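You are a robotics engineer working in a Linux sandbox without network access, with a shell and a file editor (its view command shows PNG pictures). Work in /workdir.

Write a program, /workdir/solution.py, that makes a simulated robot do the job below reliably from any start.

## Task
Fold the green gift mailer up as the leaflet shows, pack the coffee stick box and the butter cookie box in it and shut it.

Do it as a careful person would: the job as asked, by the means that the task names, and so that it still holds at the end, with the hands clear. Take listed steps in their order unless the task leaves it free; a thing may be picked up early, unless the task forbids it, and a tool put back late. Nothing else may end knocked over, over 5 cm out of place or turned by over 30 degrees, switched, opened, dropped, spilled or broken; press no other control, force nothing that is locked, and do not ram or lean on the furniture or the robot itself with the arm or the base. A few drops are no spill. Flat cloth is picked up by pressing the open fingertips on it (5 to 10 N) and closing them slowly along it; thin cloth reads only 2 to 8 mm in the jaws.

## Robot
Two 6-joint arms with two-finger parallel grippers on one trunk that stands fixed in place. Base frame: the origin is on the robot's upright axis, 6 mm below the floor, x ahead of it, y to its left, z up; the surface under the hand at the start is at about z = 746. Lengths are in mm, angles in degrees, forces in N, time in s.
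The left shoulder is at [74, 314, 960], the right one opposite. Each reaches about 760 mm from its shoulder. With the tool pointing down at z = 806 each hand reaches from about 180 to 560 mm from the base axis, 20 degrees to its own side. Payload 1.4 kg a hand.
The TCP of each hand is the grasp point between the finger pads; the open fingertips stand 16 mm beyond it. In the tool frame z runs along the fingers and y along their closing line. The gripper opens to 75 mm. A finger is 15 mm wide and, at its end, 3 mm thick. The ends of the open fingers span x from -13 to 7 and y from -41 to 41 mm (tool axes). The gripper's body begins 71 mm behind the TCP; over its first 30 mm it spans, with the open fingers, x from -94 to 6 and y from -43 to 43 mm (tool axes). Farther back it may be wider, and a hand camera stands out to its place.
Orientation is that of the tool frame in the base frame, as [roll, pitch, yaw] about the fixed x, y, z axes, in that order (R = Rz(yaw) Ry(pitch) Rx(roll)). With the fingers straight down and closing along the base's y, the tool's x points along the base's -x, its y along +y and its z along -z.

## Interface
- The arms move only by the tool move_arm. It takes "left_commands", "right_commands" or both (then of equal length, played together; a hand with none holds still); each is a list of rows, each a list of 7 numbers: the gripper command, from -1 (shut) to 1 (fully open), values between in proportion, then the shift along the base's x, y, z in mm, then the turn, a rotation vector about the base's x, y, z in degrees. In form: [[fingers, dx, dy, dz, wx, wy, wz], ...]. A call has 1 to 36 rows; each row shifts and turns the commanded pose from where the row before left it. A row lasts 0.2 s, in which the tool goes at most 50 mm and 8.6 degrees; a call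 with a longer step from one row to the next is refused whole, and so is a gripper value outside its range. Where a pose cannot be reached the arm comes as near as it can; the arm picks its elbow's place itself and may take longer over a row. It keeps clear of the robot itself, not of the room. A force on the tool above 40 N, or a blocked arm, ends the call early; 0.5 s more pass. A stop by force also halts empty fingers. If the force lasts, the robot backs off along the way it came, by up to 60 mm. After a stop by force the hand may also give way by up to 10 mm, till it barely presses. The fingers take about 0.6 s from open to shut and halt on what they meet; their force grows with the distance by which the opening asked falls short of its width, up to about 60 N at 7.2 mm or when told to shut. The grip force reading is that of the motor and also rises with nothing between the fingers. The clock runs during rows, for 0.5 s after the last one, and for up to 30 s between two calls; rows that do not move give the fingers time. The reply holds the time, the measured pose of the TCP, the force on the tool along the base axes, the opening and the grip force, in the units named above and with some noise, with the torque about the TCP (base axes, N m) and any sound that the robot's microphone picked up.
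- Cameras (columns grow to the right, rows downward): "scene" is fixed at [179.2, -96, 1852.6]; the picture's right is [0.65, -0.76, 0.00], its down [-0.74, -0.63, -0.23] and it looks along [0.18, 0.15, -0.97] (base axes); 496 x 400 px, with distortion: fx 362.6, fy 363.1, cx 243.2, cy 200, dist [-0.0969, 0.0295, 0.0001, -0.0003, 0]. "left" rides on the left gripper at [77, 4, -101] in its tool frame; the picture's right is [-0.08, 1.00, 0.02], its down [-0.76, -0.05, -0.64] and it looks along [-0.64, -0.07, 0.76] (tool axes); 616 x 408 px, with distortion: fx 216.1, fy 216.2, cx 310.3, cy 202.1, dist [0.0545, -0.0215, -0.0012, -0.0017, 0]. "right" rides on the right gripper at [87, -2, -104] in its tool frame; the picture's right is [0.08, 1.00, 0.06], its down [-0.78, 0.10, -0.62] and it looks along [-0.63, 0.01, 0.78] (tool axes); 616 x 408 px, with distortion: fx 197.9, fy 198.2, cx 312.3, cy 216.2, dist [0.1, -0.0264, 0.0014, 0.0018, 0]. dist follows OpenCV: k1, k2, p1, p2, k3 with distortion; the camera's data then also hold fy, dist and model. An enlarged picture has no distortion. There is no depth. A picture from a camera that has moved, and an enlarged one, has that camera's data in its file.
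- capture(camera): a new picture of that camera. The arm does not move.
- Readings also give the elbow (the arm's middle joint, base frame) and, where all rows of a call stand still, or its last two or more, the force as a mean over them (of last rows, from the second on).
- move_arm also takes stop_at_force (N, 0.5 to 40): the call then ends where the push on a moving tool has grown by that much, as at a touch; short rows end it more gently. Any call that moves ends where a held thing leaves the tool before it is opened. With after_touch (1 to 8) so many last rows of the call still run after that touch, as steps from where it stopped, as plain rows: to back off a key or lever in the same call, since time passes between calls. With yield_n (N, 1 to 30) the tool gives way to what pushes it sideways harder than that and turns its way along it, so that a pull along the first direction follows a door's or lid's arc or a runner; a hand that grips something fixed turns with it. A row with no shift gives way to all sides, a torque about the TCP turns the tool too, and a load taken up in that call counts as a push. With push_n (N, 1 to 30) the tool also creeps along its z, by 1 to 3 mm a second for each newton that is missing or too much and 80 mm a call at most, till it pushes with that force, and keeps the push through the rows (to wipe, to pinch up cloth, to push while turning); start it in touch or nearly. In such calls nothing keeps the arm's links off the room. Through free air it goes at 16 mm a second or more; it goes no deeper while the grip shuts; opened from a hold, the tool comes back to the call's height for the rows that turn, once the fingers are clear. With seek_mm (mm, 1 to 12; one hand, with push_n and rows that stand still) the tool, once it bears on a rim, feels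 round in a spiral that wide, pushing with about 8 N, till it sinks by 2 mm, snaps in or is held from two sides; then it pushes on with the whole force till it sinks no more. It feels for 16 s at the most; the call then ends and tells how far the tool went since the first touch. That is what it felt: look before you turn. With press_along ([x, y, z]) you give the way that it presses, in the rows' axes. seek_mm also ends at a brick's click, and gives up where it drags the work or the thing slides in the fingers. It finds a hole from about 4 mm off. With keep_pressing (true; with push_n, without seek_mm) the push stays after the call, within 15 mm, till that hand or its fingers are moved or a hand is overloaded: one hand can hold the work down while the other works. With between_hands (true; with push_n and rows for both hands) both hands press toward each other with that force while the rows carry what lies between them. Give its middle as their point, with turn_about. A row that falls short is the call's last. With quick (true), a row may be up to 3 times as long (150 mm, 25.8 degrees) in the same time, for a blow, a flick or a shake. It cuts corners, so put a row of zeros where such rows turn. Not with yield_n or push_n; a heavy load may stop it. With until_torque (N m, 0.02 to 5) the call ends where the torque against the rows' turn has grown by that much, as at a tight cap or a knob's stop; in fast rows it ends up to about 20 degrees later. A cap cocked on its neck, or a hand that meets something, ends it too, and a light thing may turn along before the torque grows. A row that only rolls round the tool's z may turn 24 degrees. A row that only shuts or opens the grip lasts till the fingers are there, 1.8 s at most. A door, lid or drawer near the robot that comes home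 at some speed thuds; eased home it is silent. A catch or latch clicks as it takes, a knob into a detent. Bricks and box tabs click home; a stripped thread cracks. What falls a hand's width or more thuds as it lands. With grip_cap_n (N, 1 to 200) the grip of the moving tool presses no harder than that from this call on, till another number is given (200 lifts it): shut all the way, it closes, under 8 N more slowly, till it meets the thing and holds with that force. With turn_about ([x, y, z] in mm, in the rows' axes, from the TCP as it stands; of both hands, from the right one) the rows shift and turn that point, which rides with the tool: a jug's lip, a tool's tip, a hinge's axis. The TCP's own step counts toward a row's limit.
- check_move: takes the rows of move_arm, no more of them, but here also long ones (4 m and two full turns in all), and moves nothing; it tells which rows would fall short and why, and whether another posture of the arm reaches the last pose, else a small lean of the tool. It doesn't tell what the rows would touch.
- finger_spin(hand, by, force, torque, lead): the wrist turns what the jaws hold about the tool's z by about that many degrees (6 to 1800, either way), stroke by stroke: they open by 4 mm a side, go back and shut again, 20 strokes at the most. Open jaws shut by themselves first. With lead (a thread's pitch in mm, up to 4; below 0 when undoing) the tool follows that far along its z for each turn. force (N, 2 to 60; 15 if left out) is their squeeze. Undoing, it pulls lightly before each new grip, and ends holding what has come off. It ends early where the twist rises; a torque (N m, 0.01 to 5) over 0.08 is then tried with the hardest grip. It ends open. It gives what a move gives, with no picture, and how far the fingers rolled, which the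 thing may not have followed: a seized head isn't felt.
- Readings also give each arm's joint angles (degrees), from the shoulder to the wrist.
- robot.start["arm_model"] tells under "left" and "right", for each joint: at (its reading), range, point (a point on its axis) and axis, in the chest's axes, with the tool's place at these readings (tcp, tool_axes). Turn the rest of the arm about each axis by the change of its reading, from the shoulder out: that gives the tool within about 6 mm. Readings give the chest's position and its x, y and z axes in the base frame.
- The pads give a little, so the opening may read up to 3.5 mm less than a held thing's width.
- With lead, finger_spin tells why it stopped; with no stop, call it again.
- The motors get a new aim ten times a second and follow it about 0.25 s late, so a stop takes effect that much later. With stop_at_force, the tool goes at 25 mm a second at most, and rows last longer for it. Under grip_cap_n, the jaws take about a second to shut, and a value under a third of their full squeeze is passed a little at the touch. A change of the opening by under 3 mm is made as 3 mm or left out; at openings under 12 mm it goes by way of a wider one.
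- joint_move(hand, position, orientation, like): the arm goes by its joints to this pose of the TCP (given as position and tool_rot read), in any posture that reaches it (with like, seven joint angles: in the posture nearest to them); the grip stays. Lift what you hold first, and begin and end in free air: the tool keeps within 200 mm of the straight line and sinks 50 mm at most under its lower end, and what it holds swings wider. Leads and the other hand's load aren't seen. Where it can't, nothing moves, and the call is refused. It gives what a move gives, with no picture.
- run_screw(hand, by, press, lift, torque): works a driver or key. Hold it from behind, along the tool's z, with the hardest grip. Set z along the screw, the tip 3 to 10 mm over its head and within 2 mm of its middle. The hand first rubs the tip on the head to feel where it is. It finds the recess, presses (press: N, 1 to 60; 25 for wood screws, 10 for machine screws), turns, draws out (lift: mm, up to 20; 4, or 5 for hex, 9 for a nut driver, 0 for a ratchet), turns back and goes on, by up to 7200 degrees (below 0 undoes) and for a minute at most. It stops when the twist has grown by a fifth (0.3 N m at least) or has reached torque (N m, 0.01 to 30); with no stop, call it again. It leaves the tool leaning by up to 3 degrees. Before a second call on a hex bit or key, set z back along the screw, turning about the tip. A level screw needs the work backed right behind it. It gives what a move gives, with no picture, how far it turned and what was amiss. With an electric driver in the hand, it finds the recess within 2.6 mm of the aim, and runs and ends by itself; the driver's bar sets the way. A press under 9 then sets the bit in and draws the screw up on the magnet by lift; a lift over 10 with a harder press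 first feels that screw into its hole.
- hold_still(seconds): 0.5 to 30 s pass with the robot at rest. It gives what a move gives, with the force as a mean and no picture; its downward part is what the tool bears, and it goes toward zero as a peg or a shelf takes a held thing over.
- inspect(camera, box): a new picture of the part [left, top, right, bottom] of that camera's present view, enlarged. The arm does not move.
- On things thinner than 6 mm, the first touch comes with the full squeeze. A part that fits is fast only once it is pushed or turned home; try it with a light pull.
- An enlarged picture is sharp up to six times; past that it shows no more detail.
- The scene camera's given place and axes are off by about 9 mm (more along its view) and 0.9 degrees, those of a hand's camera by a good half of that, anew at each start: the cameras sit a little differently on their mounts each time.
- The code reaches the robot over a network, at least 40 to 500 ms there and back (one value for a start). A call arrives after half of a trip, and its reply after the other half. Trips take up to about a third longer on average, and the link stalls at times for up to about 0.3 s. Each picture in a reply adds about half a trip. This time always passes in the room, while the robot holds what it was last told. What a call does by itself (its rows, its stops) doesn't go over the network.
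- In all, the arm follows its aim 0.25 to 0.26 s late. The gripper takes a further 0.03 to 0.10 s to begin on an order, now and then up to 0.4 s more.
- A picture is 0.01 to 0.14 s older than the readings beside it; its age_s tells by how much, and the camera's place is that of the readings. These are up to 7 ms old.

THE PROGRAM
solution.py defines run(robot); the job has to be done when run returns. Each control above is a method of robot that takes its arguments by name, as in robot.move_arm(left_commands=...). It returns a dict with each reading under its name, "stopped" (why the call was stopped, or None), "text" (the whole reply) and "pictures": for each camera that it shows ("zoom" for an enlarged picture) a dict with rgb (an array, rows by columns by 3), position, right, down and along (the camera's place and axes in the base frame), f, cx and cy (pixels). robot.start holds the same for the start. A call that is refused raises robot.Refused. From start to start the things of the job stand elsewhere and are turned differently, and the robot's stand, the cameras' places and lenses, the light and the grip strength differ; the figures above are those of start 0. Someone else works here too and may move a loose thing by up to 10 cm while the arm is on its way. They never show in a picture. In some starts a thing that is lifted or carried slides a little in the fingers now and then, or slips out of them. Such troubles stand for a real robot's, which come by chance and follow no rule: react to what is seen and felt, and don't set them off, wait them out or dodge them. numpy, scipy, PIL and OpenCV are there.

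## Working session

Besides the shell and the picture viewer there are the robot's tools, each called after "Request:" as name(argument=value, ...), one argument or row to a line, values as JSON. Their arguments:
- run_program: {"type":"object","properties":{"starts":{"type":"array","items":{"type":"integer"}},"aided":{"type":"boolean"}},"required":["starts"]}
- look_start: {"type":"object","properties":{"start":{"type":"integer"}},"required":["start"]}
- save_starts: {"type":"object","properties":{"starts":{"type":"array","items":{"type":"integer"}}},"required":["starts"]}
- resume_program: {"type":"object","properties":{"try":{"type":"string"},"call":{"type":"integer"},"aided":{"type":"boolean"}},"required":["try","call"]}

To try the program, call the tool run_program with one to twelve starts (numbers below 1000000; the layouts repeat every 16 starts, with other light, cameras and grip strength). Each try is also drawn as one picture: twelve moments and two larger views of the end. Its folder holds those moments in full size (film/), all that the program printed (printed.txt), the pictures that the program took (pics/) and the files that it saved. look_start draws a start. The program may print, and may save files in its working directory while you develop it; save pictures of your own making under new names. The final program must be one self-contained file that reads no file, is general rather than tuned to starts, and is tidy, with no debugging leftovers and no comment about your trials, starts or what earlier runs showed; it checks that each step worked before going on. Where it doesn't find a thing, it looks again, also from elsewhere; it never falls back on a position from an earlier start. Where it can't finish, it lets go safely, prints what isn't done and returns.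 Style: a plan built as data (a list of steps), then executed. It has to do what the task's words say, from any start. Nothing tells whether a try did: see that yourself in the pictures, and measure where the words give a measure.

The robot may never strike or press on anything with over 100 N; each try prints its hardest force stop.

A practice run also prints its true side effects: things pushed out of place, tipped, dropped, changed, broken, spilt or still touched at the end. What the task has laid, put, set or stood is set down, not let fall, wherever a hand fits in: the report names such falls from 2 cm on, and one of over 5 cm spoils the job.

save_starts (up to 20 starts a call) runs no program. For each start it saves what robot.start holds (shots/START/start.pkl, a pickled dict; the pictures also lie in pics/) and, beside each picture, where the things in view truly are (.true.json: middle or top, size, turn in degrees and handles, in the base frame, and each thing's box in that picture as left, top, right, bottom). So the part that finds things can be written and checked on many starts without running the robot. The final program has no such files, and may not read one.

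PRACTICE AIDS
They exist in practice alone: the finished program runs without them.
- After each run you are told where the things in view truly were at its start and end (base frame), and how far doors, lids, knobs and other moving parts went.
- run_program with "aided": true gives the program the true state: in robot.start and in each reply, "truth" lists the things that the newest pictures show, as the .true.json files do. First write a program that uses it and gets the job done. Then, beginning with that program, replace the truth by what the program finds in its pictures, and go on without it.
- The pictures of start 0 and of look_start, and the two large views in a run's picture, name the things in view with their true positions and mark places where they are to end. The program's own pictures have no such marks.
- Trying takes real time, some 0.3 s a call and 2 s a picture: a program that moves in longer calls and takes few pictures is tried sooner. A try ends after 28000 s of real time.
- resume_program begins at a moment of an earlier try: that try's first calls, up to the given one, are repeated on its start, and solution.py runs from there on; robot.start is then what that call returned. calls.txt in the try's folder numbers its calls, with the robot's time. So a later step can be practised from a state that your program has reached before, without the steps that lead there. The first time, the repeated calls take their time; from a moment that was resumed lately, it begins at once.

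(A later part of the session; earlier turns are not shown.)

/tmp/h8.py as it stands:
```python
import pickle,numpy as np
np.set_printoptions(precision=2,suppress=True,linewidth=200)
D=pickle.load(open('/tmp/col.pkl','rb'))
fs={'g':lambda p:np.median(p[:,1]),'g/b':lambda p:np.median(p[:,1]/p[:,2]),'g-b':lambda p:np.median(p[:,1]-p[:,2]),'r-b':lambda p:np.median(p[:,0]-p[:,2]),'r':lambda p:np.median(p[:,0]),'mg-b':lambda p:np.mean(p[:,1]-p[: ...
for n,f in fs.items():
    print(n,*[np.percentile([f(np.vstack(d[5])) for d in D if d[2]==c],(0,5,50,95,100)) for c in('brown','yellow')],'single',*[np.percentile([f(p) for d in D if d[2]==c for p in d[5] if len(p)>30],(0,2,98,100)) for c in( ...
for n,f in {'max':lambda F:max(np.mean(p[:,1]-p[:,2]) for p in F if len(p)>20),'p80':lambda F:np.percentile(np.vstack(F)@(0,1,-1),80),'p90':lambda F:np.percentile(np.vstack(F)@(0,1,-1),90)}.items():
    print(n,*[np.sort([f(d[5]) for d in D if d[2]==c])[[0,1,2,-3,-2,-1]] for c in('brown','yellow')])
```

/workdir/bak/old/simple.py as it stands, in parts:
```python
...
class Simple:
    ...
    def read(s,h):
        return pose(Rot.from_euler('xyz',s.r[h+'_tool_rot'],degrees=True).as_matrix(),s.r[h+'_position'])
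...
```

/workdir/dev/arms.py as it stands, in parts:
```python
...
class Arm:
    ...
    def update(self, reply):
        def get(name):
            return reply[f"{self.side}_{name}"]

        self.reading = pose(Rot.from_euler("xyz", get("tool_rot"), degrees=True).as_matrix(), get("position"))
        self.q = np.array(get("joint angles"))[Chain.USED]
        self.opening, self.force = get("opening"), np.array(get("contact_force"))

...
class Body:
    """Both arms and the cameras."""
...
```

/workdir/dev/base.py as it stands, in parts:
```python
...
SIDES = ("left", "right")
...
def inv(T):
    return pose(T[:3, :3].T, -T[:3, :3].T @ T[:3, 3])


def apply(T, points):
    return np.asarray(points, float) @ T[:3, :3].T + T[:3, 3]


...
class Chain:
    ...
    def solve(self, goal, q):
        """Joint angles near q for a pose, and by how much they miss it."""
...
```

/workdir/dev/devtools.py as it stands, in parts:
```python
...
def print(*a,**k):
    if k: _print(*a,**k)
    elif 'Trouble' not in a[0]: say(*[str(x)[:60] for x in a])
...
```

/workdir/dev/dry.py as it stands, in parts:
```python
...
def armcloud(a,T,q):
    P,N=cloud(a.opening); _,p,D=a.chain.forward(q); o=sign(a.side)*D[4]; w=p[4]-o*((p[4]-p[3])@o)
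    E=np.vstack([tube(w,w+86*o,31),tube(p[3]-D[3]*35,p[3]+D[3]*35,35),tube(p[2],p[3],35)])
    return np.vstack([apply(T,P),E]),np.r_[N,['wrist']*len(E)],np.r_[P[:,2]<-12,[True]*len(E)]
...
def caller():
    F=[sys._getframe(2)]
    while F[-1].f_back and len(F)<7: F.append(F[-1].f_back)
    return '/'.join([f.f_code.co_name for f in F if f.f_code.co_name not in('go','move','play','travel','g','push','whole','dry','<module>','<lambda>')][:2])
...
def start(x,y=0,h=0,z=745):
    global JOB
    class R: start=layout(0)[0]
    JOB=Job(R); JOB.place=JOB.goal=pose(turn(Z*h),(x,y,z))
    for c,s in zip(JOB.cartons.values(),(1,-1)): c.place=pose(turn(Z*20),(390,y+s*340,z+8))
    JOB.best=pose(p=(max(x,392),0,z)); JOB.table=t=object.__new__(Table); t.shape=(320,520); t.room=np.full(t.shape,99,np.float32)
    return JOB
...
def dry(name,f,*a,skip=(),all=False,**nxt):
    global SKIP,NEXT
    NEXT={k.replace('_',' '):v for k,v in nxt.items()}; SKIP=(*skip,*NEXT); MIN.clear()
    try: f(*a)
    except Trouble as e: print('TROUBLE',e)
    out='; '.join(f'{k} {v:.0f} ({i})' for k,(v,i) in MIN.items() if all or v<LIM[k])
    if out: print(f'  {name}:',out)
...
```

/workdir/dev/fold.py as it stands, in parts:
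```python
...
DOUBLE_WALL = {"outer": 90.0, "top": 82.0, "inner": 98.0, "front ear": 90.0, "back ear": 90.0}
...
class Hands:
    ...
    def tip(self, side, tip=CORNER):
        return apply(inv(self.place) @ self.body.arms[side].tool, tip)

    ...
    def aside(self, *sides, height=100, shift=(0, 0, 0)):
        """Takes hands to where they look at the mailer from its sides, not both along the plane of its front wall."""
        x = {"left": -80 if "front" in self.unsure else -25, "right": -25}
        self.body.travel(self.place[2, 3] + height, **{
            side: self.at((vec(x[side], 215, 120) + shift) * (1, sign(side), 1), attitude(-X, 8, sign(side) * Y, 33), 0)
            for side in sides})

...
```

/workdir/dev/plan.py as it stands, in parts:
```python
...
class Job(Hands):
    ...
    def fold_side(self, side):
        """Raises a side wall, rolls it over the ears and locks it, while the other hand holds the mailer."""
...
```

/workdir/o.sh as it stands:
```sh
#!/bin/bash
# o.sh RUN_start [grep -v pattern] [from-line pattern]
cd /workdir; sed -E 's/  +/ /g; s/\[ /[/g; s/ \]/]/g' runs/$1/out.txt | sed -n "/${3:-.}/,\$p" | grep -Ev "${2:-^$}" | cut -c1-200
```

```bash
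cd /workdir && cat >> /tmp/h8.py <<'E'
for n,f in {'deficit':lambda p:np.mean(1-p[:,1])/np.mean(1-p[:,2]),'med':lambda p:np.median(1-p[:,1])/np.median(1-p[:,2])}.items():
    print(n,*[np.sort([f(np.vstack(d[5])) for d in D if d[2]==c])[[0,1,2,-3,-2,-1]] for c in('brown','yellow')])
E
python3 /tmp/h8.py | tail -2; for s in 89 92 95; do ./o.sh 057_start$s xxx 'left side wall' | sed -n '/PEEK rocked/,/try 2/p' | cut -c1-140 | tail -n +8; done;  ./o.sh 057_start94 'fol' 'PEEK curled' | head -20 | cut -c1-140
```

```text
deficit [0.67 0.67 0.67 1.02 1.02 1.02] [0.12 0.13 0.13 0.54 0.54 0.55]
med [0.42 0.47 0.48 1.01 1.01 1.03] [0.07 0.08 0.09 0.52 0.53 0.56]
[615] fol [-18. 84.7 96.8] [-3.1 2.4 -1.4] 1.61 74.5
[616] fol [-18. 65.3 90.8] [-2.6 8. -6.] 1.99 74.1
[617] fol [-18. 58.2 91.3] [-9.3 6.9 -10.4] 1.76 61.9
[618] fol [-18. 51.2 89.6] [-6.4 10.3 -10.2] 0.19 47.9
[619] fol [-18. 47.6 83.2] [-5.1 10.2 -6.] 0.02 44.8
[620] fol [-18. 44.2 76.5] [-3.4 9.1 -3.5] 0.26 44.8
[621] fol [-18. 41.9 68.3] [0.3 1.4 4.1] 0.4 44.8
[622] fol [-18. 41.3 58.9] [6.6 1.9 10.3] 1.39 44.5
[623] fol [-18. 41.3 58.9] [7. 2.2 9.4] 2.91 44.5
[624] fol [-18. 41.3 58.9] [6.6 3.6 7.3] 4.32 44.8
[625] fol [-18. 43.5 47.3] [18.9 1.9 17.1] 5.96 41.0
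[626] fol [-18. 48.7 36.5] [28.2 -5.2 25.5] 7.46 37.2
[626] TROUBLE the left hand is off its path
[629] PEEK trouble moved [-0.3 -29.8 1. 5.7] tilt 1 Lbe=88 Louter=81 Ltop=88 Linner=20 Rfe=103 Rbe=83
[634] LOOK 0.74 moved [-3.2 -29.2 7.1] err [-0.6 -0.6 0. 0.2] back 87/87 Louter 53/nan Ltop 19/50 Linner 38/8 Rfe 92/102! Rbe 70/82!
[635] STEP 21 raise and lock the left side wall try 2 time 1002.2 real 1247
[643] PEEK rocked moved [-0.3 1.4 0. 0.1] tilt 0 Lbe=89 Ltop=50 Linner=8 Rfe=103 Rbe=83
[647] fol [-18. 111.8 94.9] [-1.2 -1.4 -0.2] 0.78 73.7
[648] fol [-18. 105. 95.8] [-0.9 -1.2 0.7] 0.22 73.7
[649] fol [-18. 98.2 96.2] [-0.5 -0.1 -0.6] 0.01 73.7
[650] fol [-18. 91.4 96.] [-0.1 1. -0.2] 0.01 73.7
[651] fol [-18. 84.7 95.4] [0.3 0.7 -0.3] 0.36 73.7
[652] fol [-18. 78. 94.4] [0.3 1.9 0.6] 0.5 73.7
[653] fol [-18. 71.6 92.8] [-1.1 2. -1.3] 1.24 73.7
[654] fol [-18. 65.3 90.8] [-1.7 3.1 -1.3] 1.31 73.7
[655] fol [-18. 58.2 91.3] [-3.5 -2.2 1.1] 1.49 61.9
[656] fol [-18. 51.2 89.6] [-4.5 1. -2.3] 1.46 47.9
[657] fol [-18. 47.6 83.2] [-3.5 4.1 -1.7] 1.06 44.8
[658] fol [-18. 44.2 76.5] [-2.6 4.7 -1.8] 1.25 44.8
[659] fol [-18. 41.9 68.3] [-1.9 4.6 -1.3] 1.46 44.8
[660] fol [-18. 41.3 58.9] [-1.9 2.7 -0.5] 1.72 44.8
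[661] fol [-18. 43.5 47.3] [-1.8 1.7 1.] 2.18 42.2
[662] fol [-18. 48.7 36.5] [-0.5 0.5 2.9] 2.91 38.4
[663] fol [-18. 56.7 27.3] [-0.1 -1.1 3.7] 4.06 30.8
[665] PEEK curled moved [-4.4 -0.5 0. 2.8] tilt 0 Lbe=90 Louter=90 Ltop=99 Linner=47
[667] seat 20 4 60 2 12.9 [-13.8 81.4 30.6]
[668] seat 10 0 60 2 8.7 [-13.9 83.5 30.3]
[669] seat 10 0 15 8 9.1 [-14.6 84.1 29.3]
[670] NOTE None {'heard': 'click, click'}
[671] seat 10 0 15 16 9.1 [-14.2 85.1 26.5]
[673] seat 10 0 60 4 8.7 [-12.9 84.5 28.]
[678] LOOK 0.63 moved [-3.1 -0.3 1.] err [-0.7 -0.1 0. 0.3] lid -4/0
[679] STEP 22 raise and lock the right side wall try 1 time 1059.4 real 1366
[685] squared [12.2 -89.3 28.]
[693] fol [-18. -203. 11.3] [1.5 -3.4 0.4] 0.68 0.0
[695] PEEK rocked moved [0.6 5. 8. -0.] tilt 5 back=87 lid=0
[698] fol [-18. -195.5 32.6] [0.9 -2.2 -0.8] 0.94 0.0
[700] fol [-18. -181.3 55.9] [1. -1.1 0.9] 1.44 0.0
[701] fol [-18. -165.4 72.1] [0.7 2.8 2.6] 1.67 9.9
[702] fol [-18. -147.3 85.6] [-0.5 2.2 0.] 1.34 39.5
[703] fol [-18. -127. 94.4] [-1.3 1.1 -0.1] 1.19 69.5
[704] fol [-18. -105.7 98.1] [-1.7 0.9 -0.1] 1.02 73.7
[705] fol [-18. -84.7 96.8] [-3.1 0.1 -1.1] 0.81 73.7
[706] fol [-18. -65.3 90.8] [0.3 -4.2 1.8] 0.58 73.7
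[707] fol [-18. -58.2 91.3] [-0.4 -5.6 -4.] 1.66 62.3
[708] fol [-18. -51.2 89.6] [-2.3 -3.1 -3.9] 1.5 48.3
[709] fol [-18. -47.6 83.2] [-2. -1. 0.3] 0.97 45.2
[710] fol [-18. -44.2 76.5] [-2.4 -0.1 -0.1] 1.37 45.2
[711] fol [-18. -41.9 68.3] [-2.5 -0.1 -0.3] 1.75 45.2
[712] fol [-18. -41.3 58.9] [-2.9 1.9 0.8] 2.14 45.2
[713] fol [-18. -43.5 47.3] [-2.5 2.2 1.1] 2.84 42.2
[714] fol [-18. -48.7 36.5] [-2.7 3.1 1.1] 3.63 38.0
[715] fol [-18. -56.7 27.3] [-3.3 3.5 0.1] 4.45 30.4
[717] PEEK curled moved [0.7 4.3 0. -0.2] tilt 0 Rbe=90 Router=90 Rtop=99 Rinner=51
[719] seat 20 4 60 2 14.4 [-21.5 -78.3 25.3]
[720] seat 20 8 60 2 11.8 [-21.1 -79.9 25.7]
[722] seat 10 0 60 2 8.7 [-20.9 -82. 24.9]
[723] seat 10 0 15 8 9.1 [-21.7 -82.3 24.4]
[724] NOTE None {'heard': 'click, click'}
[725] seat 10 0 15 16 9.1 [-22.6 -82.2 22.3]
[727] seat 10 0 60 4 8.7 [-21. -82.3 23.6]
[732] LOOK 0.64 moved [1.3 4.1 0.2] err [0.5 -0.2 -1. 0.2] lid -0/0
[733] STEP 23 straighten the tray try 1 time 1132.6 real 1529
[733] off [4.2 27.6 -7.8]
[742] LOOK 0.72 moved [0.5 -1.4 0.] err [0.4 -0.5 0. 0.3]
[742] off [-0.5 1.4 -0.]
[743] STEP 24 pack the coffee box try 1 time 1146.4 real 1550
[743] off [-0.5 1.4 -0.]
[743] off [-0.5 1.4 -0.]
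[749] BOX coffee -0.03 [10.1 337.7 2.] err [-28.9 76.9 -6. -7.8] 0
[749] TROUBLE the coffee stick box is not where it was
[752] PEEK trouble moved [-0.4 0.4 0. -0.4] tilt 0 
[755] STEP 24 pack the coffee box try 2 time 1162.5 real 1566
[624] fol [-18. 84.7 96.8] [-3.2 2.9 -3.] 1.95 74.1
[625] fol [-18. 65.3 90.8] [-5.4 10.1 -11.9] 2.06 74.1
[626] fol [-18. 58.2 91.3] [-10.4 10.6 -14.8] 0.81 61.6
[627] fol [-18. 51.2 89.6] [-7.8 17.1 -16.8] 0.0 48.1
[628] fol [-18. 47.6 83.2] [-4. 18.8 -13.8] 0.02 44.4
[629] fol [-18. 44.2 76.5] [0. 16.8 -7.5] 0.26 44.6
[630] fol [-18. 41.9 68.3] [2.6 14.6 0.1] 0.4 44.4
[631] fol [-18. 41.3 58.9] [2.7 14.9 8.4] 0.83 44.4
[632] fol [-18. 41.3 58.9] [2.4 14.8 7.9] 2.04 44.4
[633] fol [-18. 41.3 58.9] [2.1 14.8 7.8] 3.2 44.4
[634] fol [-18. 43.5 47.3] [13.4 8.8 14.1] 4.87 41.2
[635] fol [-18. 48.7 36.5] [13.1 3.3 22.6] 7.46 37.5
[636] fol [-18. 56.7 27.3] [13.9 -2.8 29.5] 8.0 31.1
[636] TROUBLE the left hand is off its path
[639] PEEK trouble moved [-0.2 -26.4 0. 6.7] tilt 0 Lfe=102 Lbe=104 Louter=91 Ltop=97 Rfe=104 Rbe=81
[644] LOOK 0.72 moved [-0.2 -24.5 7.1] err [0.5 1.8 0. 0.1] back 87/88 Louter 53/nan Ltop 30/53 Linner 26/2 Rfe 90/104! Rbe 70/82!
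[645] STEP 21 raise and lock the left side wall try 2 time 791.3 real 1056
[653] PEEK rocked moved [-1. -1.4 0. -0.] tilt 0 Lbe=90 Ltop=53 Linner=2 Rfe=104 Rbe=82
[657] fol [-18. 112.5 95.] [-3.8 -0.7 -1.1] 1.01 73.8
[658] fol [-18. 105.6 95.9] [-3.1 0.1 -0.9] 0.59 73.8
[659] fol [-18. 98.6 96.3] [-3.4 0.7 -1.2] 0.46 73.8
[660] fol [-18. 91.7 96.2] [-3.3 1.3 -1.5] 0.42 73.8
[661] fol [-18. 84.9 95.6] [-3.2 1.4 -1.7] 0.51 73.8
[662] fol [-18. 78.2 94.5] [-2.7 1.3 -1.6] 0.45 73.8
[663] fol [-18. 71.6 92.9] [-2.5 0.9 -1.6] 0.32 73.8
[664] fol [-18. 65.3 90.8] [-2.6 1.8 -1.4] 0.07 73.8
[665] fol [-18. 58.2 91.3] [-2.6 -4.3 4.] 0.02 61.6
[666] fol [-18. 51.2 89.6] [-2.8 -1.5 1.] 0.34 48.1
[667] fol [-18. 47.6 83.2] [-1.6 1.8 0.6] 0.4 45.3
[668] fol [-18. 44.2 76.5] [-0.8 2.6 0.1] 0.83 45.1
[669] fol [-18. 41.9 68.3] [-1. 2.5 0.] 1.29 45.1
[670] fol [-18. 41.3 58.9] [-1.7 0.7 -0.1] 1.72 45.1
[671] fol [-18. 43.5 47.3] [-1.9 0.2 1.] 2.25 42.1
[672] fol [-18. 48.7 36.5] [-1.4 -1.2 3.1] 2.96 38.4
[673] fol [-18. 56.7 27.3] [-3.1 -3.3 1.5] 4.09 32.0
[675] PEEK curled moved [-2.2 -2.4 0. 2.] tilt 0 Lbe=90 Louter=90 Ltop=99 Linner=46
[677] seat 20 4 60 2 9.7 [-17.9 82.4 27.7]
[678] seat 10 0 60 2 9.0 [-17.3 83.8 27.2]
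[679] NOTE None {'heard': 'click, click'}
[679] seat 10 0 15 8 9.2 [-18.5 83.8 25.8]
[680] seat 10 0 60 4 8.7 [-17.6 83.6 26.7]
[685] LOOK 0.79 moved [-0.1 -1.8 0.4] err [0.8 0.6 0. 0.1] lid -1/0
[686] STEP 22 raise and lock the right side wall try 1 time 829.4 real 1132
[694] squared [13.6 -88.1 29.5]
[702] fol [-18. -203. 11.3] [1.4 -5.6 -1.9] 0.68 0.0
[704] PEEK rocked moved [-0.8 1.6 9. 0.3] tilt 6 
[707] fol [-18. -195.5 32.6] [2.5 -2.7 0.1] 1.47 0.0
[709] fol [-18. -181.3 55.9] [3.2 -0.4 2.2] 1.86 0.0
[710] fol [-18. -165.4 72.1] [2.9 3.7 3.7] 1.89 9.9
[711] fol [-18. -147.3 85.6] [1.7 1.6 0.9] 1.37 39.8
[712] fol [-18. -127. 94.4] [1. 1.7 1.1] 1.29 69.9
[713] fol [-18. -105.7 98.1] [0.2 0.9 -0.] 1.05 74.1
[714] fol [-18. -84.7 96.8] [-0. 0.1 -1.4] 0.85 74.1
[715] fol [-18. -65.3 90.8] [3.7 -4.2 1.] 0.57 73.8
[716] fol [-18. -58.2 91.3] [1.9 -1. -2.9] 1.45 61.6
[717] fol [-18. -51.2 89.6] [0.7 0.8 -0.5] 0.88 47.6
[718] fol [-18. -47.6 83.2] [1.3 -1.4 1.8] 0.67 45.1
[719] fol [-18. -44.2 76.5] [1.9 -2.2 2.] 1.42 45.1
[720] fol [-18. -41.9 68.3] [1.8 -1.7 0.8] 2.27 45.1
[721] fol [-18. -41.3 58.9] [1.5 0. 0.4] 2.85 44.9
[722] fol [-18. -43.5 47.3] [0.8 0.7 0.8] 3.47 42.1
[723] fol [-18. -48.7 36.5] [0.7 2. 1.5] 4.18 38.2
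[724] fol [-18. -56.7 27.3] [-0.3 3.9 0.] 5.1 32.0
[726] PEEK curled moved [-0.6 1.3 0. 0.5] tilt 0 Rbe=90 Router=90 Rtop=99 Rinner=48
[728] seat 20 4 60 2 15.4 [-17.5 -78.8 26.7]
[729] seat 20 8 60 2 12.4 [-17. -81.1 27.2]
[731] seat 10 0 60 2 8.5 [-17.3 -83. 26.3]
[732] seat 10 0 15 8 9.0 [-18.1 -82.7 25.7]
[733] NOTE None {'heard': 'click, click'}
[734] seat 10 0 15 16 9.2 [-18.6 -82.8 20.8]
[736] seat 10 0 60 4 8.5 [-17.2 -83.1 21.8]
[741] LOOK 0.67 moved [0.5 2.7 0.4] err [0.7 1.4 0. 0.2] lid 0/0
[742] STEP 23 straighten the tray try 1 time 886.0 real 1274
[742] off [3.5 19.9 -8.5]
[750] LOOK 0.69 moved [-0.4 1.1 -0.3] err [1. 1.1 0. 0.3]
[750] off [0.4 -1.1 0.3]
[751] STEP 24 pack the coffee box try 1 time 895.0 real 1287
[751] off [0.4 -1.1 0.3]
[751] off [0.4 -1.1 0.3]
[757] BOX coffee 0.36 [-11.7 551.7 8.] err [0.2 1. 0. 0.9] 0
[761] load 45.1
[762] load 45.1
[771] LOOK 0.69 moved [0.3 -0.4 -0.2] err [1.3 0.7 0. 0.2]
[771] off [0.1 -0.7 0.4]
[771] off [0.1 -0.7 0.4]
[771] load 45.1
[776] load 45.1
[782] BOX coffee 0.83 [7. -0. 13.] err [0.9 -0.9 2. 1.8] 0
[787] LOOK 0.69 moved [-3.6 -0.2 0.6] err [0.4 0.7 0. 0.5] lid -0/nan
[788] STEP 25 pack the cookie box try 1 time 940.0 real 1335
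[788] off [3.7 -0.5 -0.2]
[788] off [3.7 -0.5 -0.2]
[795] BOX butter 0.44 [19.1 -336.3 8.] err [2.1 3.6 0. 0.7] 0
[802] BOX butter 0.44 [17.4 -337.9 11.] err [0.4 2. 3. 0.7] 0
[808] load 42.6
[809] load 42.6
[819] LOOK 0.7 moved [0.2 0. 0.] err [0.6 0.6 0. 0.5]
[819] off [3.5 -0.5 -0.2]
[819] off [3.5 -0.5 -0.2]
[819] load 42.6
[824] load 42.6
[830] BOX butter 0.67 [10. 4. 30.] err [2.8 -0.5 0. 0.5] 0
[835] LOOK 0.71 moved [0.2 0.2 -0.] err [0.8 0.9 0. 0.4] lid 0/nan
[836] STEP 26 straighten the full tray try 1 time 993.6 real 1392
[836] off [3.3 -0.7 -0.2]
[836] off [3.3 -0.7 -0.2]
[837] STEP 27 fold the lid's left wing try 1 time 994.8 real 1393
[845] pinched 2.1
[852] fol [57.9 113.5 116.] [-0.1 -1.4 -3.3] 0.5 49.9
[853] fol [46.2 112.5 116.1] [-0.3 -2.2 -2.3] 2.01 49.9
[854] fol [35.4 108. 116.1] [0.6 -1.4 -2.3] 2.97 49.9
[855] fol [26.5 100.2 116.2] [-0.2 -1. -2.1] 2.93 49.9
[856] fol [20.6 90.2 116.2] [-0.8 -1.3 -1.3] 2.79 49.9
[857] fol [18. 78.7 116.2] [0.7 -0.4 -0.5] 2.48 50.1
[858] fol [19.2 67.1 116.2] [0.7 -0.9 -1.1] 2.38 50.1
[859] fol [23.9 56.3 116.2] [0.8 0.4 -0.6] 2.08 44.2
[860] fol [31.8 47.6 116.1] [3.3 1.6 -0.2] 2.05 32.7
[867] LOOK 0.7 moved [-1.6 -0.1 -0.] err [1.2 0.8 0. 0.4] lid -1/-2 tuck 2/0 Lwing 93/94
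[868] STEP 28 fold the lid's right wing try 1 time 1034.1 real 1470
[881] pinched 2.1
[889] fol [58.5 -113.5 115.9] [0.7 1.6 -3.3] 0.5 49.9
[890] fol [46.9 -112.5 116.2] [-0.5 2.8 -3.1] 2.14 49.7
[891] fol [36.1 -107.9 116.4] [0.9 1.5 -3.2] 3.05 49.7
[892] fol [27.3 -100.2 116.6] [-0.3 2.1 -3.1] 3.04 49.7
[893] fol [21.3 -90.1 116.8] [1.3 1.6 -1.1] 2.73 49.9
[894] fol [18.8 -78.7 116.8] [1.9 1.9 0.4] 2.51 49.9
[895] fol [20. -67. 116.8] [-0.9 1.4 0.6] 2.01 49.9
[896] fol [24.7 -56.3 116.7] [1.3 -0.2 1.1] 1.74 44.9
[897] fol [32.6 -47.6 116.5] [2.8 -0.7 0.9] 1.59 31.1
[904] LOOK 0.68 moved [1.6 -0.1 -0.7] err [1.7 0.2 0. -0.2] lid 0/-1 tuck 3/2 Rwing 97/95
[905] STEP 29 fold the tuck flap try 1 time 1083.8 real 1560
[923] LOOK 0.68 moved [-0.3 0.2 0.1] err [1.4 0.5 0. 0.] lid -0/-0 tuck 40/40
[924] STEP 30 shut the lid try 1 time 1111.7 real 1619
[929] draw [-0.5 40.4] [1.8 -0. -3.9] [0. 0. 0.] [0. 0. 0.]
[931] draw [10.5 44.4] [1.4 -0. 1.2] [-0.5 0. -0.4] [-0.2 0. 0.8]
[933] draw [21.5 48.4] [0.1 -0. 1.] [-0.8 0. -1.] [-0.3 0. 0.5]
[935] draw [33. 55.4] [-3.2 -0. -1.5] [-0.4 0. -2.3] [-0.3 0. 0.3]
[936] draw [37. 68.] [4.3 -0. -0.9] [1.7 0. -4.1] [-0. 0. 0.7]
[937] draw [40. 82.] [7.2 -0. 2.1] [3. 0. -4.6] [-0.4 0. 0.8]
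[938] draw [40. 82.] [4.1 -0. 0.1] [3. 0. -4.6] [-1.1 0. 0.4]
[939] draw [43. 96.] [1.5 -0. 1.7] [3.3 -0. -4.5] [-1.6 0. 0.4]
[940] draw [47. 108.] [1. -0. 2.3] [3.8 0. -4.4] [-1.7 0. 0.1]
[941] draw [51. 115.] [1.7 -0. 2.7] [4.3 -0. -4.4] [-1.8 0. -0.4]
[942] fol [11.8 15. 97.7] [3.5 -1.1 -2.8] 4.5 50.1
[943] NOTE stopped in row 1 (left hand): the held thing left the tool; the commanded pose is now the measured one {'stopped in row 1 (left h
[944] fol [9.5 15. 94.6] [5. -1. -3.3] 4.48 50.1
[945] fol [7.4 15. 91.4] [5.3 -1.4 -3.5] 4.46 50.1
[946] fol [5.5 15. 88.1] [5.7 -1.3 -3.5] 4.42 50.4
[948] PEEK tucked moved [-0.5 -1.4 0. 0.1] tilt 0 lid=64 tuck=119 Rtop=95 Rinner=86
[949] fol [3.9 15. 84.6] [6. -2.4 -0.9] 4.35 55.0
[950] fol [2.2 15. 80.1] [3.4 -2.7 -3.1] 4.45 61.9
[951] fol [0.7 15. 74.5] [5. -1.3 -3.4] 4.21 68.3
[952] fol [-0.2 15. 68.8] [6.7 -0.7 -3.1] 3.84 72.5
[953] fol [-0.5 15. 64.] [6.7 -2.1 0.2] 3.37 72.2
[954] fol [-0.5 15. 60.2] [7.3 -1.5 0.8] 3.37 72.2
[965] LOOK 0.81 moved [1.1 -0.2 0.1] err [1.6 1.5 0. -0.1] lid 96/nan tuck 84/nan Rtop 82/94! Rinner 98/86!
[966] STEP 31 take the hands away try 1 time 1173.5 real 1731
[967] The mailer is folded, packed and shut.
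[967] END real 1733
[556] fol [-18. 84.7 96.8] [-2.6 3. -2.8] 2.43 73.6
[557] fol [-18. 65.3 90.8] [-4.1 8.6 -7.8] 2.63 73.6
[558] fol [-18. 58.2 91.3] [-8.5 8.6 -11.7] 2.0 62.2
[559] fol [-18. 51.2 89.6] [-4.9 10.2 -9.2] 0.27 47.8
[560] fol [-18. 47.6 83.2] [-3.3 8.7 -5.8] 0.02 44.6
[561] fol [-18. 44.2 76.5] [-1.5 7.6 -3.2] 0.26 44.8
[562] fol [-18. 41.9 68.3] [2.2 1. 4.9] 0.4 44.8
[563] fol [-18. 41.3 58.9] [9.4 3. 9.2] 1.46 44.4
[564] fol [-18. 41.3 58.9] [9.3 3.4 8.7] 2.82 44.4
[565] fol [-18. 41.3 58.9] [9.8 4.2 8.2] 4.1 44.6
[566] fol [-18. 43.5 47.3] [21.9 5.5 15.4] 5.85 40.8
[567] fol [-18. 48.7 36.5] [31.9 -1.2 24.1] 7.46 37.2
[567] TROUBLE the left hand is off its path
[570] PEEK trouble moved [2.1 -26.7 1. 4.4] tilt 0 Lbe=88 Louter=78 Ltop=93 Linner=11 Rfe=104 Rbe=81
[575] LOOK 0.71 moved [2.2 -26.5 4.4] err [-0.2 0.1 0. -0.] back 87/88 Louter 50/nan Ltop 37/52 Linner 17/1 Rfe 89/104! Rbe 70/81!
[576] STEP 21 raise and lock the left side wall try 2 time 702.2 real 914
[584] PEEK rocked moved [-1.5 1.7 0. 0.7] tilt 0 Lbe=88 Ltop=52 Linner=1 Rfe=103 Rbe=80
[588] fol [-18. 118.1 93.9] [-3.2 -0.5 -1.7] 1.0 73.6
[589] fol [-18. 110.4 95.4] [-1. 0. -0.8] 0.59 73.6
[590] fol [-18. 102.6 96.2] [-1.3 0.8 -1.8] 0.45 73.6
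[591] fol [-18. 94.9 96.3] [-0.9 1. -1.7] 0.38 73.6
[592] fol [-18. 87.3 95.9] [-0.4 1.1 -1.1] 0.29 73.6
[593] fol [-18. 79.7 94.8] [-0.7 1.7 -1.7] 0.37 73.6
[594] fol [-18. 72.4 93.1] [-0.4 0.9 -1.4] 0.33 73.6
[595] fol [-18. 65.3 90.8] [-0.2 1.3 -0.6] 0.14 73.6
[596] fol [-18. 58.2 91.3] [-0.3 -2.4 2.5] 0.19 61.6
[597] fol [-18. 51.2 89.6] [-1.9 0.6 -0.7] 0.46 47.6
[598] fol [-18. 47.6 83.2] [-0. 3.8 -1.8] 0.39 44.8
[599] fol [-18. 44.2 76.5] [0.5 4.6 -1.6] 0.54 44.8
[600] fol [-18. 41.9 68.3] [0.9 4.8 -0.8] 0.81 44.8
[601] fol [-18. 41.3 58.9] [0.8 2.9 0.9] 1.14 44.8
[602] fol [-18. 43.5 47.3] [0.9 2.3 2.2] 1.82 42.0
[603] fol [-18. 48.7 36.5] [1.8 1.2 4.2] 2.78 38.2
[604] fol [-18. 56.7 27.3] [1.8 -0.6 3.5] 4.22 29.8
[606] PEEK curled moved [-2.7 -0.4 0. 1.2] tilt 0 Lbe=90 Louter=90 Ltop=99 Linner=46
[608] seat 20 4 60 2 14.8 [-13.4 81.6 28.8]
[609] seat 20 8 60 2 12.6 [-13. 82.6 29.2]
[611] seat 10 0 60 2 12.0 [-14.3 81.6 28.9]
[612] seat 10 0 15 8 12.2 [-15.1 81.9 28.]
[614] seat 10 0 15 16 12.0 [-14.9 82.5 27.4]
[615] seat 10 0 11 18 12.0 [-14.8 83.1 25.]
[617] seat 10 0 60 2 8.6 [-13.2 84.4 26.6]
[618] seat 10 0 15 8 8.8 [-14.3 84.1 25.5]
[620] seat 10 0 15 16 8.8 [-14.5 84.3 25.]
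[621] NOTE None {'heard': 'click, click'}
[621] seat 10 0 11 18 9.2 [-14.9 84.2 23.1]
[623] seat 10 0 60 4 8.6 [-13.8 84.4 24.5]
[628] LOOK 0.6 moved [-1.9 -1.4 0.2] err [0.1 -0.5 -1. 0.] lid -4/0
[629] STEP 22 raise and lock the right side wall try 1 time 751.1 real 1012
[633] squared [11.4 -89. 28.2]
[639] fol [-18. -203. 11.3] [0.1 -3.6 -1.2] 0.68 0.0
[641] PEEK rocked moved [0.1 2.8 10. 0.3] tilt 6 back=87 lid=0
[644] fol [-18. -195.5 32.6] [3.3 -2.8 -0.4] 1.28 0.0
[646] fol [-18. -181.3 55.9] [3.8 0.2 1.4] 1.77 0.0
[647] fol [-18. -165.4 72.1] [3.5 1.4 3.4] 1.8 10.0
[648] fol [-18. -147.3 85.6] [1.5 1.8 0.7] 1.57 39.8
[649] fol [-18. -127. 94.4] [0.1 1.2 0.2] 1.44 70.2
[650] fol [-18. -105.7 98.1] [-1.1 -1.2 -2.3] 1.24 74.0
[651] fol [-18. -84.7 96.8] [-1.6 -1. -3.6] 1.32 74.2
[652] fol [-18. -65.3 90.8] [2. -6. -2.7] 0.69 74.0
[653] fol [-18. -58.2 91.3] [1.5 -4.5 -5.5] 1.02 61.8
[654] fol [-18. -51.2 89.6] [1.5 -2.5 -3.2] 0.17 47.8
[655] fol [-18. -47.6 83.2] [1.9 0. 1.3] 0.02 47.8
[656] fol [-18. -44.2 76.5] [2.2 0.1 2.5] 0.58 45.0
[657] fol [-18. -41.9 68.3] [2.1 0.1 2.6] 1.5 44.8
[658] fol [-18. -41.3 58.9] [1.8 1.3 0.1] 2.44 44.8
[659] fol [-18. -43.5 47.3] [1.7 2.6 0.9] 3.0 41.8
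[660] fol [-18. -48.7 36.5] [1.6 3.7 0.3] 3.77 37.8
[661] fol [-18. -56.7 27.3] [1.2 5.6 -0.8] 4.39 32.4
[663] PEEK curled moved [-0. 5.7 0. 0.7] tilt 0 Rbe=90 Router=90 Rtop=99 Rinner=48
[665] seat 20 4 60 2 16.2 [-15.7 -76.1 25.]
[666] seat 20 8 60 2 12.6 [-16.1 -77.6 25.5]
[668] seat 10 0 60 2 8.6 [-16. -80.1 24.8]
[669] seat 10 0 15 8 9.0 [-16.5 -80.3 24.4]
[670] NOTE None {'heard': 'click, click'}
[671] seat 10 0 15 16 9.0 [-17.1 -80.4 22.1]
[673] seat 10 0 60 4 8.6 [-15.7 -80. 22.6]
[678] LOOK 0.57 moved [0.4 7.1 0.8] err [-0.1 0.8 -1. -0.1] lid -1/0
[679] STEP 23 straighten the tray try 1 time 803.0 real 1112
[679] off [33. 9. -7.2]
[689] LOOK 0.67 moved [-1.5 0.6 0.1] err [-0.5 0.7 0. -0.2]
[689] off [1.5 -0.6 -0.1]
[690] STEP 24 pack the coffee box try 1 time 813.5 real 1131
[690] off [1.5 -0.6 -0.1]
[690] off [1.5 -0.6 -0.1]
[696] BOX coffee 0.69 [96.1 304.9 8.] err [1.9 -1.9 0. 0.2] 0
[700] load 45.0
[701] load 45.0
[709] LOOK 0.66 moved [0. -0.5 -0.] err [-0.4 0.3 0. -0.2]
[709] off [1.5 -0.1 -0.1]
[709] off [1.5 -0.1 -0.1]
[709] load 45.0
[714] load 45.0
[720] BOX coffee 0.79 [4.9 1.7 11.] err [0.1 1.4 0. 0.5] 0
[725] LOOK 0.66 moved [-5.3 1.9 2.] err [-0.2 0.4 0. 0.1] lid -0/nan
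[726] STEP 25 pack the cookie box try 1 time 856.5 real 1191
[726] off [6.8 -2.1 -2.]
[726] off [6.8 -2.1 -2.]
[734] BOX butter 0.58 [-23.5 -383.9 8.] err [-1.8 1.8 0. -0.] 0
[738] load 42.4
[739] load 42.4
[747] LOOK 0.69 moved [0.6 -0.2 -0.] err [0.5 0.1 0. 0.1]
[747] off [6.2 -1.8 -2.]
[747] off [6.2 -1.8 -2.]
[747] load 42.4
[750] load 42.4
[756] BOX butter 0.76 [8. 2. 28.] err [3.2 0.2 -2. 0.4] 0
[761] LOOK 0.69 moved [-0.2 -0.3 -0.1] err [0.2 -0.1 0. 0.] lid -0/nan
[762] STEP 26 straighten the full tray try 1 time 902.0 real 1244
[762] off [6.5 -1.6 -1.9]
[762] off [6.5 -1.6 -1.9]
[763] STEP 27 fold the lid's left wing try 1 time 903.1 real 1244
[770] pinched 2.0
[776] fol [59.1 113.5 115.9] [1.6 -0.4 -1.5] 0.5 49.8
[777] fol [47.4 112.6 116.1] [-0.8 -2.6 -1.6] 2.26 49.6
[778] fol [36.5 108.1 116.3] [0.4 -1.5 -1.4] 3.13 49.6
[779] fol [27.6 100.4 116.5] [0.1 -1.8 -1.2] 3.06 49.8
[780] fol [21.5 90.3 116.6] [-0.2 -1.7 -0.5] 2.83 49.8
[781] fol [19. 78.8 116.6] [2.1 -0.4 0.2] 2.49 49.8
[782] fol [20.1 67.1 116.6] [1.1 -0.2 1.3] 2.37 49.8
[783] fol [24.8 56.4 116.5] [3.1 0.2 1.5] 2.22 46.0
[784] fol [32.7 47.6 116.4] [3.8 1.5 1.4] 1.81 34.4
[791] LOOK 0.7 moved [-2.1 3.3 0.3] err [0.4 1.4 0. -0.] lid -0/-1 tuck -1/-0 Lwing 95/96
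[792] STEP 28 fold the lid's right wing try 1 time 940.5 real 1315
[804] pinched 2.0
[809] fol [58.2 -113.5 115.9] [2.2 2.3 -4.2] 0.5 49.8
[810] fol [46.6 -112.4 116.2] [0.1 2.8 -4.1] 2.35 49.6
[811] fol [35.9 -107.8 116.4] [0.2 1.6 -3.9] 3.34 49.6
[812] fol [27.2 -100. 116.5] [-0.4 1.7 -4.] 3.24 49.6
[813] fol [21.3 -90. 116.7] [0.6 2.5 -2.4] 2.98 49.8
[814] fol [18.8 -78.6 116.7] [2.2 1.3 -2.] 2.54 49.8
[815] fol [20. -66.9 116.7] [1.5 1.7 -1.9] 2.22 49.8
[816] fol [24.8 -56.3 116.6] [0.8 -1.4 -1.7] 1.67 44.8
[817] fol [32.6 -47.6 116.4] [3. -2. -1.] 1.81 31.0
[824] LOOK 0.71 moved [-0.8 -1.2 -0.4] err [0.7 -0.2 -1. 0.2] lid -1/-2 tuck -1/-0 Rwing 97/95
[825] STEP 29 fold the tuck flap try 1 time 986.5 real 1389
[843] LOOK 0.64 moved [-0.5 0.5 0.] err [0.2 0.3 0. 0.2] lid -1/-1 tuck 44/44
[844] STEP 30 shut the lid try 1 time 1014.3 real 1445
[849] draw [-1.4 43.7] [0.5 0. 0.7] [0. 0. 0.] [0. 0. 0.]
[851] draw [9.6 47.7] [0.3 0. 1.3] [-0.5 0. -0.4] [-0. 0. -0.1]
[853] draw [20.6 51.7] [0.4 0. 1.] [-0.9 0. -1.] [-0.1 0. -0.4]
[855] draw [33. 58.7] [-0.5 0. -0.5] [-0.5 -0. -2.3] [-0.1 0. -0.6]
[856] draw [37. 68.] [2.9 0. -0.4] [1.2 0. -3.6] [-0.1 0. -0.5]
[857] draw [40. 82.] [7.7 0. 1.] [3. 0. -4.6] [-0.4 0. -0.4]
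[858] draw [40. 82.] [5.9 0. -0.6] [3. 0. -4.6] [-1.1 0. -0.6]
[859] draw [40. 82.] [1.8 0. -2.3] [3. 0. -4.6] [-1.7 0. -0.5]
[860] draw [43. 96.] [0.2 0. 2.4] [3.2 -0. -4.5] [-1.9 0. -0.1]
[861] draw [47. 108.] [-0.8 0. 2.4] [3.8 0. -4.5] [-1.9 0. -0.5]
[862] draw [51. 115.] [1.7 0. 1.8] [4.3 -0. -4.4] [-1.8 0. -1.]
[863] fol [12.3 15. 97.9] [2.9 2.9 0.1] 4.5 50.2
[864] fol [10. 15. 94.9] [2.6 3.4 -0.2] 4.65 50.4
[865] fol [7.8 15. 91.7] [2.5 3. -0.6] 4.75 50.4
[866] fol [6. 15. 88.3] [3. 3.5 -1.] 4.8 50.4
[868] PEEK tucked moved [-0.1 -0.2 0. -0.2] tilt 0 lid=64 tuck=113
[869] fol [4.3 15. 84.8] [2.2 1.9 1.1] 4.83 57.2
[870] fol [2.6 15. 80.4] [0.7 1.5 -1.9] 4.99 62.4
[871] fol [1.1 15. 74.8] [2.9 2.1 -1.6] 4.79 68.0
[872] fol [0.1 15. 69.1] [4.4 2.2 -1.2] 4.62 72.0
[873] fol [-0.2 15. 64.3] [5. 2.3 0.6] 4.44 72.0
[874] fol [-0.1 15. 60.5] [5.2 2.9 1.3] 4.51 72.0
[885] LOOK 0.77 moved [0.6 0.9 0.] err [1. 1. 0. 0.] lid 96/nan tuck 84/nan
[886] STEP 31 take the hands away try 1 time 1076.3 real 1550
[887] The mailer is folded, packed and shut.
[887] END real 1552
[594] PEEK curled moved [-9.5 -16.8 0. 9.7] tilt 0 Lbe=90 Louter=90 Ltop=98 Linner=54 Lwing=10 Rbe=81
[596] seat 20 4 60 2 9.2 [-2.8 78.4 25.9]
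[597] seat 10 0 60 2 8.9 [-3. 78.3 25.9]
[598] seat 10 0 15 8 8.9 [-3.9 78.3 24.9]
[600] seat 10 0 15 16 8.9 [-5.5 79.3 23.2]
[601] seat 10 0 11 18 8.9 [-5.7 80. 23.]
[603] seat 10 0 60 2 8.6 [-3.2 77.8 25.7]
[604] seat 10 0 15 8 8.6 [-3.7 78.3 24.8]
[606] seat 10 0 15 16 8.6 [-4.9 79.9 23.1]
[607] seat 10 0 11 18 8.6 [-5.4 80. 22.9]
[609] seat 10 0 60 4 8.6 [-3.1 78. 25.3]
[640] TROUBLE the tabs of the left side wall did not click
[643] PEEK trouble moved [0.6 -5.9 0. 2.4] tilt 0 back=86 Lbe=86 Louter=48 Ltop=53 Linner=66 Lwing=7 Rfe=85 Rbe=74
[648] LOOK 0.75 moved [1.2 -4.5 2.6] err [1. 1.1 0. -0.] Louter 49/nan Ltop 61/53 Linner 58/66 Lwing 0/7! Rfe 92/85!
[649] STEP 21 raise and lock the left side wall try 2 time 818.8 real 1106
[657] PEEK rocked moved [-1. -0.7 0. 0.1] tilt 0 Ltop=54 Linner=66 Rfe=85 Rbe=74
[678] PEEK curled moved [-2.1 -1.8 0. 2.] tilt 0 Louter=90 Ltop=68 Linner=82 Rfe=85
[680] seat 20 4 60 2 8.6 [-13.7 85. 21.2]
[681] seat 10 0 60 2 8.4 [-13.4 85.1 21.4]
[682] seat 10 0 15 8 8.9 [-14.6 85.4 18.9]
```

```bash
cd /workdir
cat > /tmp/h3.py <<'E'
__name__='x'
exec(open('/workdir/dev/dry.py').read())
_fp=Body.play; ON=False
def pl(self,paths,most=None,**o):
    _fp(self,paths)
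    if ON:
        out=[]
        for cmd in(0,1):
            (A,NA,_),(B,NB,_)=[armcloud(a,a.sent,a.chain.solve(a.sent,a.q)[0]) if cmd else armcloud(a,a.reading,a.q) for a in self.arms.values()]
            d,i=cKDTree(B).query(A); k=d.argmin(); out+=[round(d[k]),NA[k],NB[i[k]],apply(inv(JOB.place),A[k]).round()]
        if min(out[0],out[4])<45: print(caller(),JOB.tip('right').round(),*out)
Body.play=pl
j=start(*eval(sys.argv[1])); NEXT={}
j.angles.update({'front':90,'back':90,'right front ear':90,'right back ear':80,**{f'left {n}':a for n,a in DOUBLE_WALL.items()}}); j.aside(*SIDES); ON=True; j.fold_side('right')
E
python3 /tmp/h3.py 376,-15,4 | uniq
```

```text
follow/curl [-18. -66.  45.] 25 wrist wrist [ -1.   7. 243.] 38 wrist wrist [ -4.  18. 222.]
follow/curl [-18. -69.  36.] 9 wrist wrist [ -1.   7. 243.] 20 wrist wrist [ -4.  18. 222.]
follow/curl [-18. -74.  27.] 10 wrist wrist [ -1.   7. 243.] 22 wrist wrist [ -8.  11. 208.]
pinch/seat [-12. -80.  19.] 34 wrist wrist [  3.   4. 227.] 48 wrist wrist [ -8.  11. 208.]
pinch/seat [-12. -85.  18.] 25 wrist wrist [  3.   4. 227.] 39 wrist wrist [ -8.  11. 208.]
pinch/seat [-12. -85.  18.] 25 wrist wrist [  3.   4. 227.] 37 wrist wrist [ -8.  11. 208.]
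pinch/seat [-12. -85.  18.] 25 wrist wrist [  3.   4. 227.] 36 wrist wrist [ -5.  10. 192.]
pinch/seat [-12. -85.  18.] 25 wrist wrist [  3.   4. 227.] 38 wrist wrist [ -5.  10. 192.]
pinch/seat [-12. -85.  18.] 25 wrist wrist [  3.   4. 227.] 39 wrist wrist [ -8.  11. 208.]
pinch/seat [-12. -85.  18.] 25 wrist wrist [  3.   4. 227.] 37 wrist wrist [ -8.  11. 208.]
pinch/seat [-12. -85.  18.] 25 wrist wrist [  3.   4. 227.] 36 wrist wrist [ -5.  10. 192.]
pinch/seat [-12. -85.  18.] 25 wrist wrist [  3.   4. 227.] 38 wrist wrist [ -5.  10. 192.]
pinch/seat [-12. -85.  18.] 25 wrist wrist [  3.   4. 227.] 38 wrist wrist [ -8.  11. 208.]
let_go/fold_side [-12. -85.  18.] 25 wrist wrist [  3.   4. 227.] 26 wrist wrist [ 12.   7. 214.]
let_go/fold_side [-12. -85.  18.] 41 wrist wrist [ -4.  13. 261.] 47 wrist wrist [ -4.  13. 261.]
```

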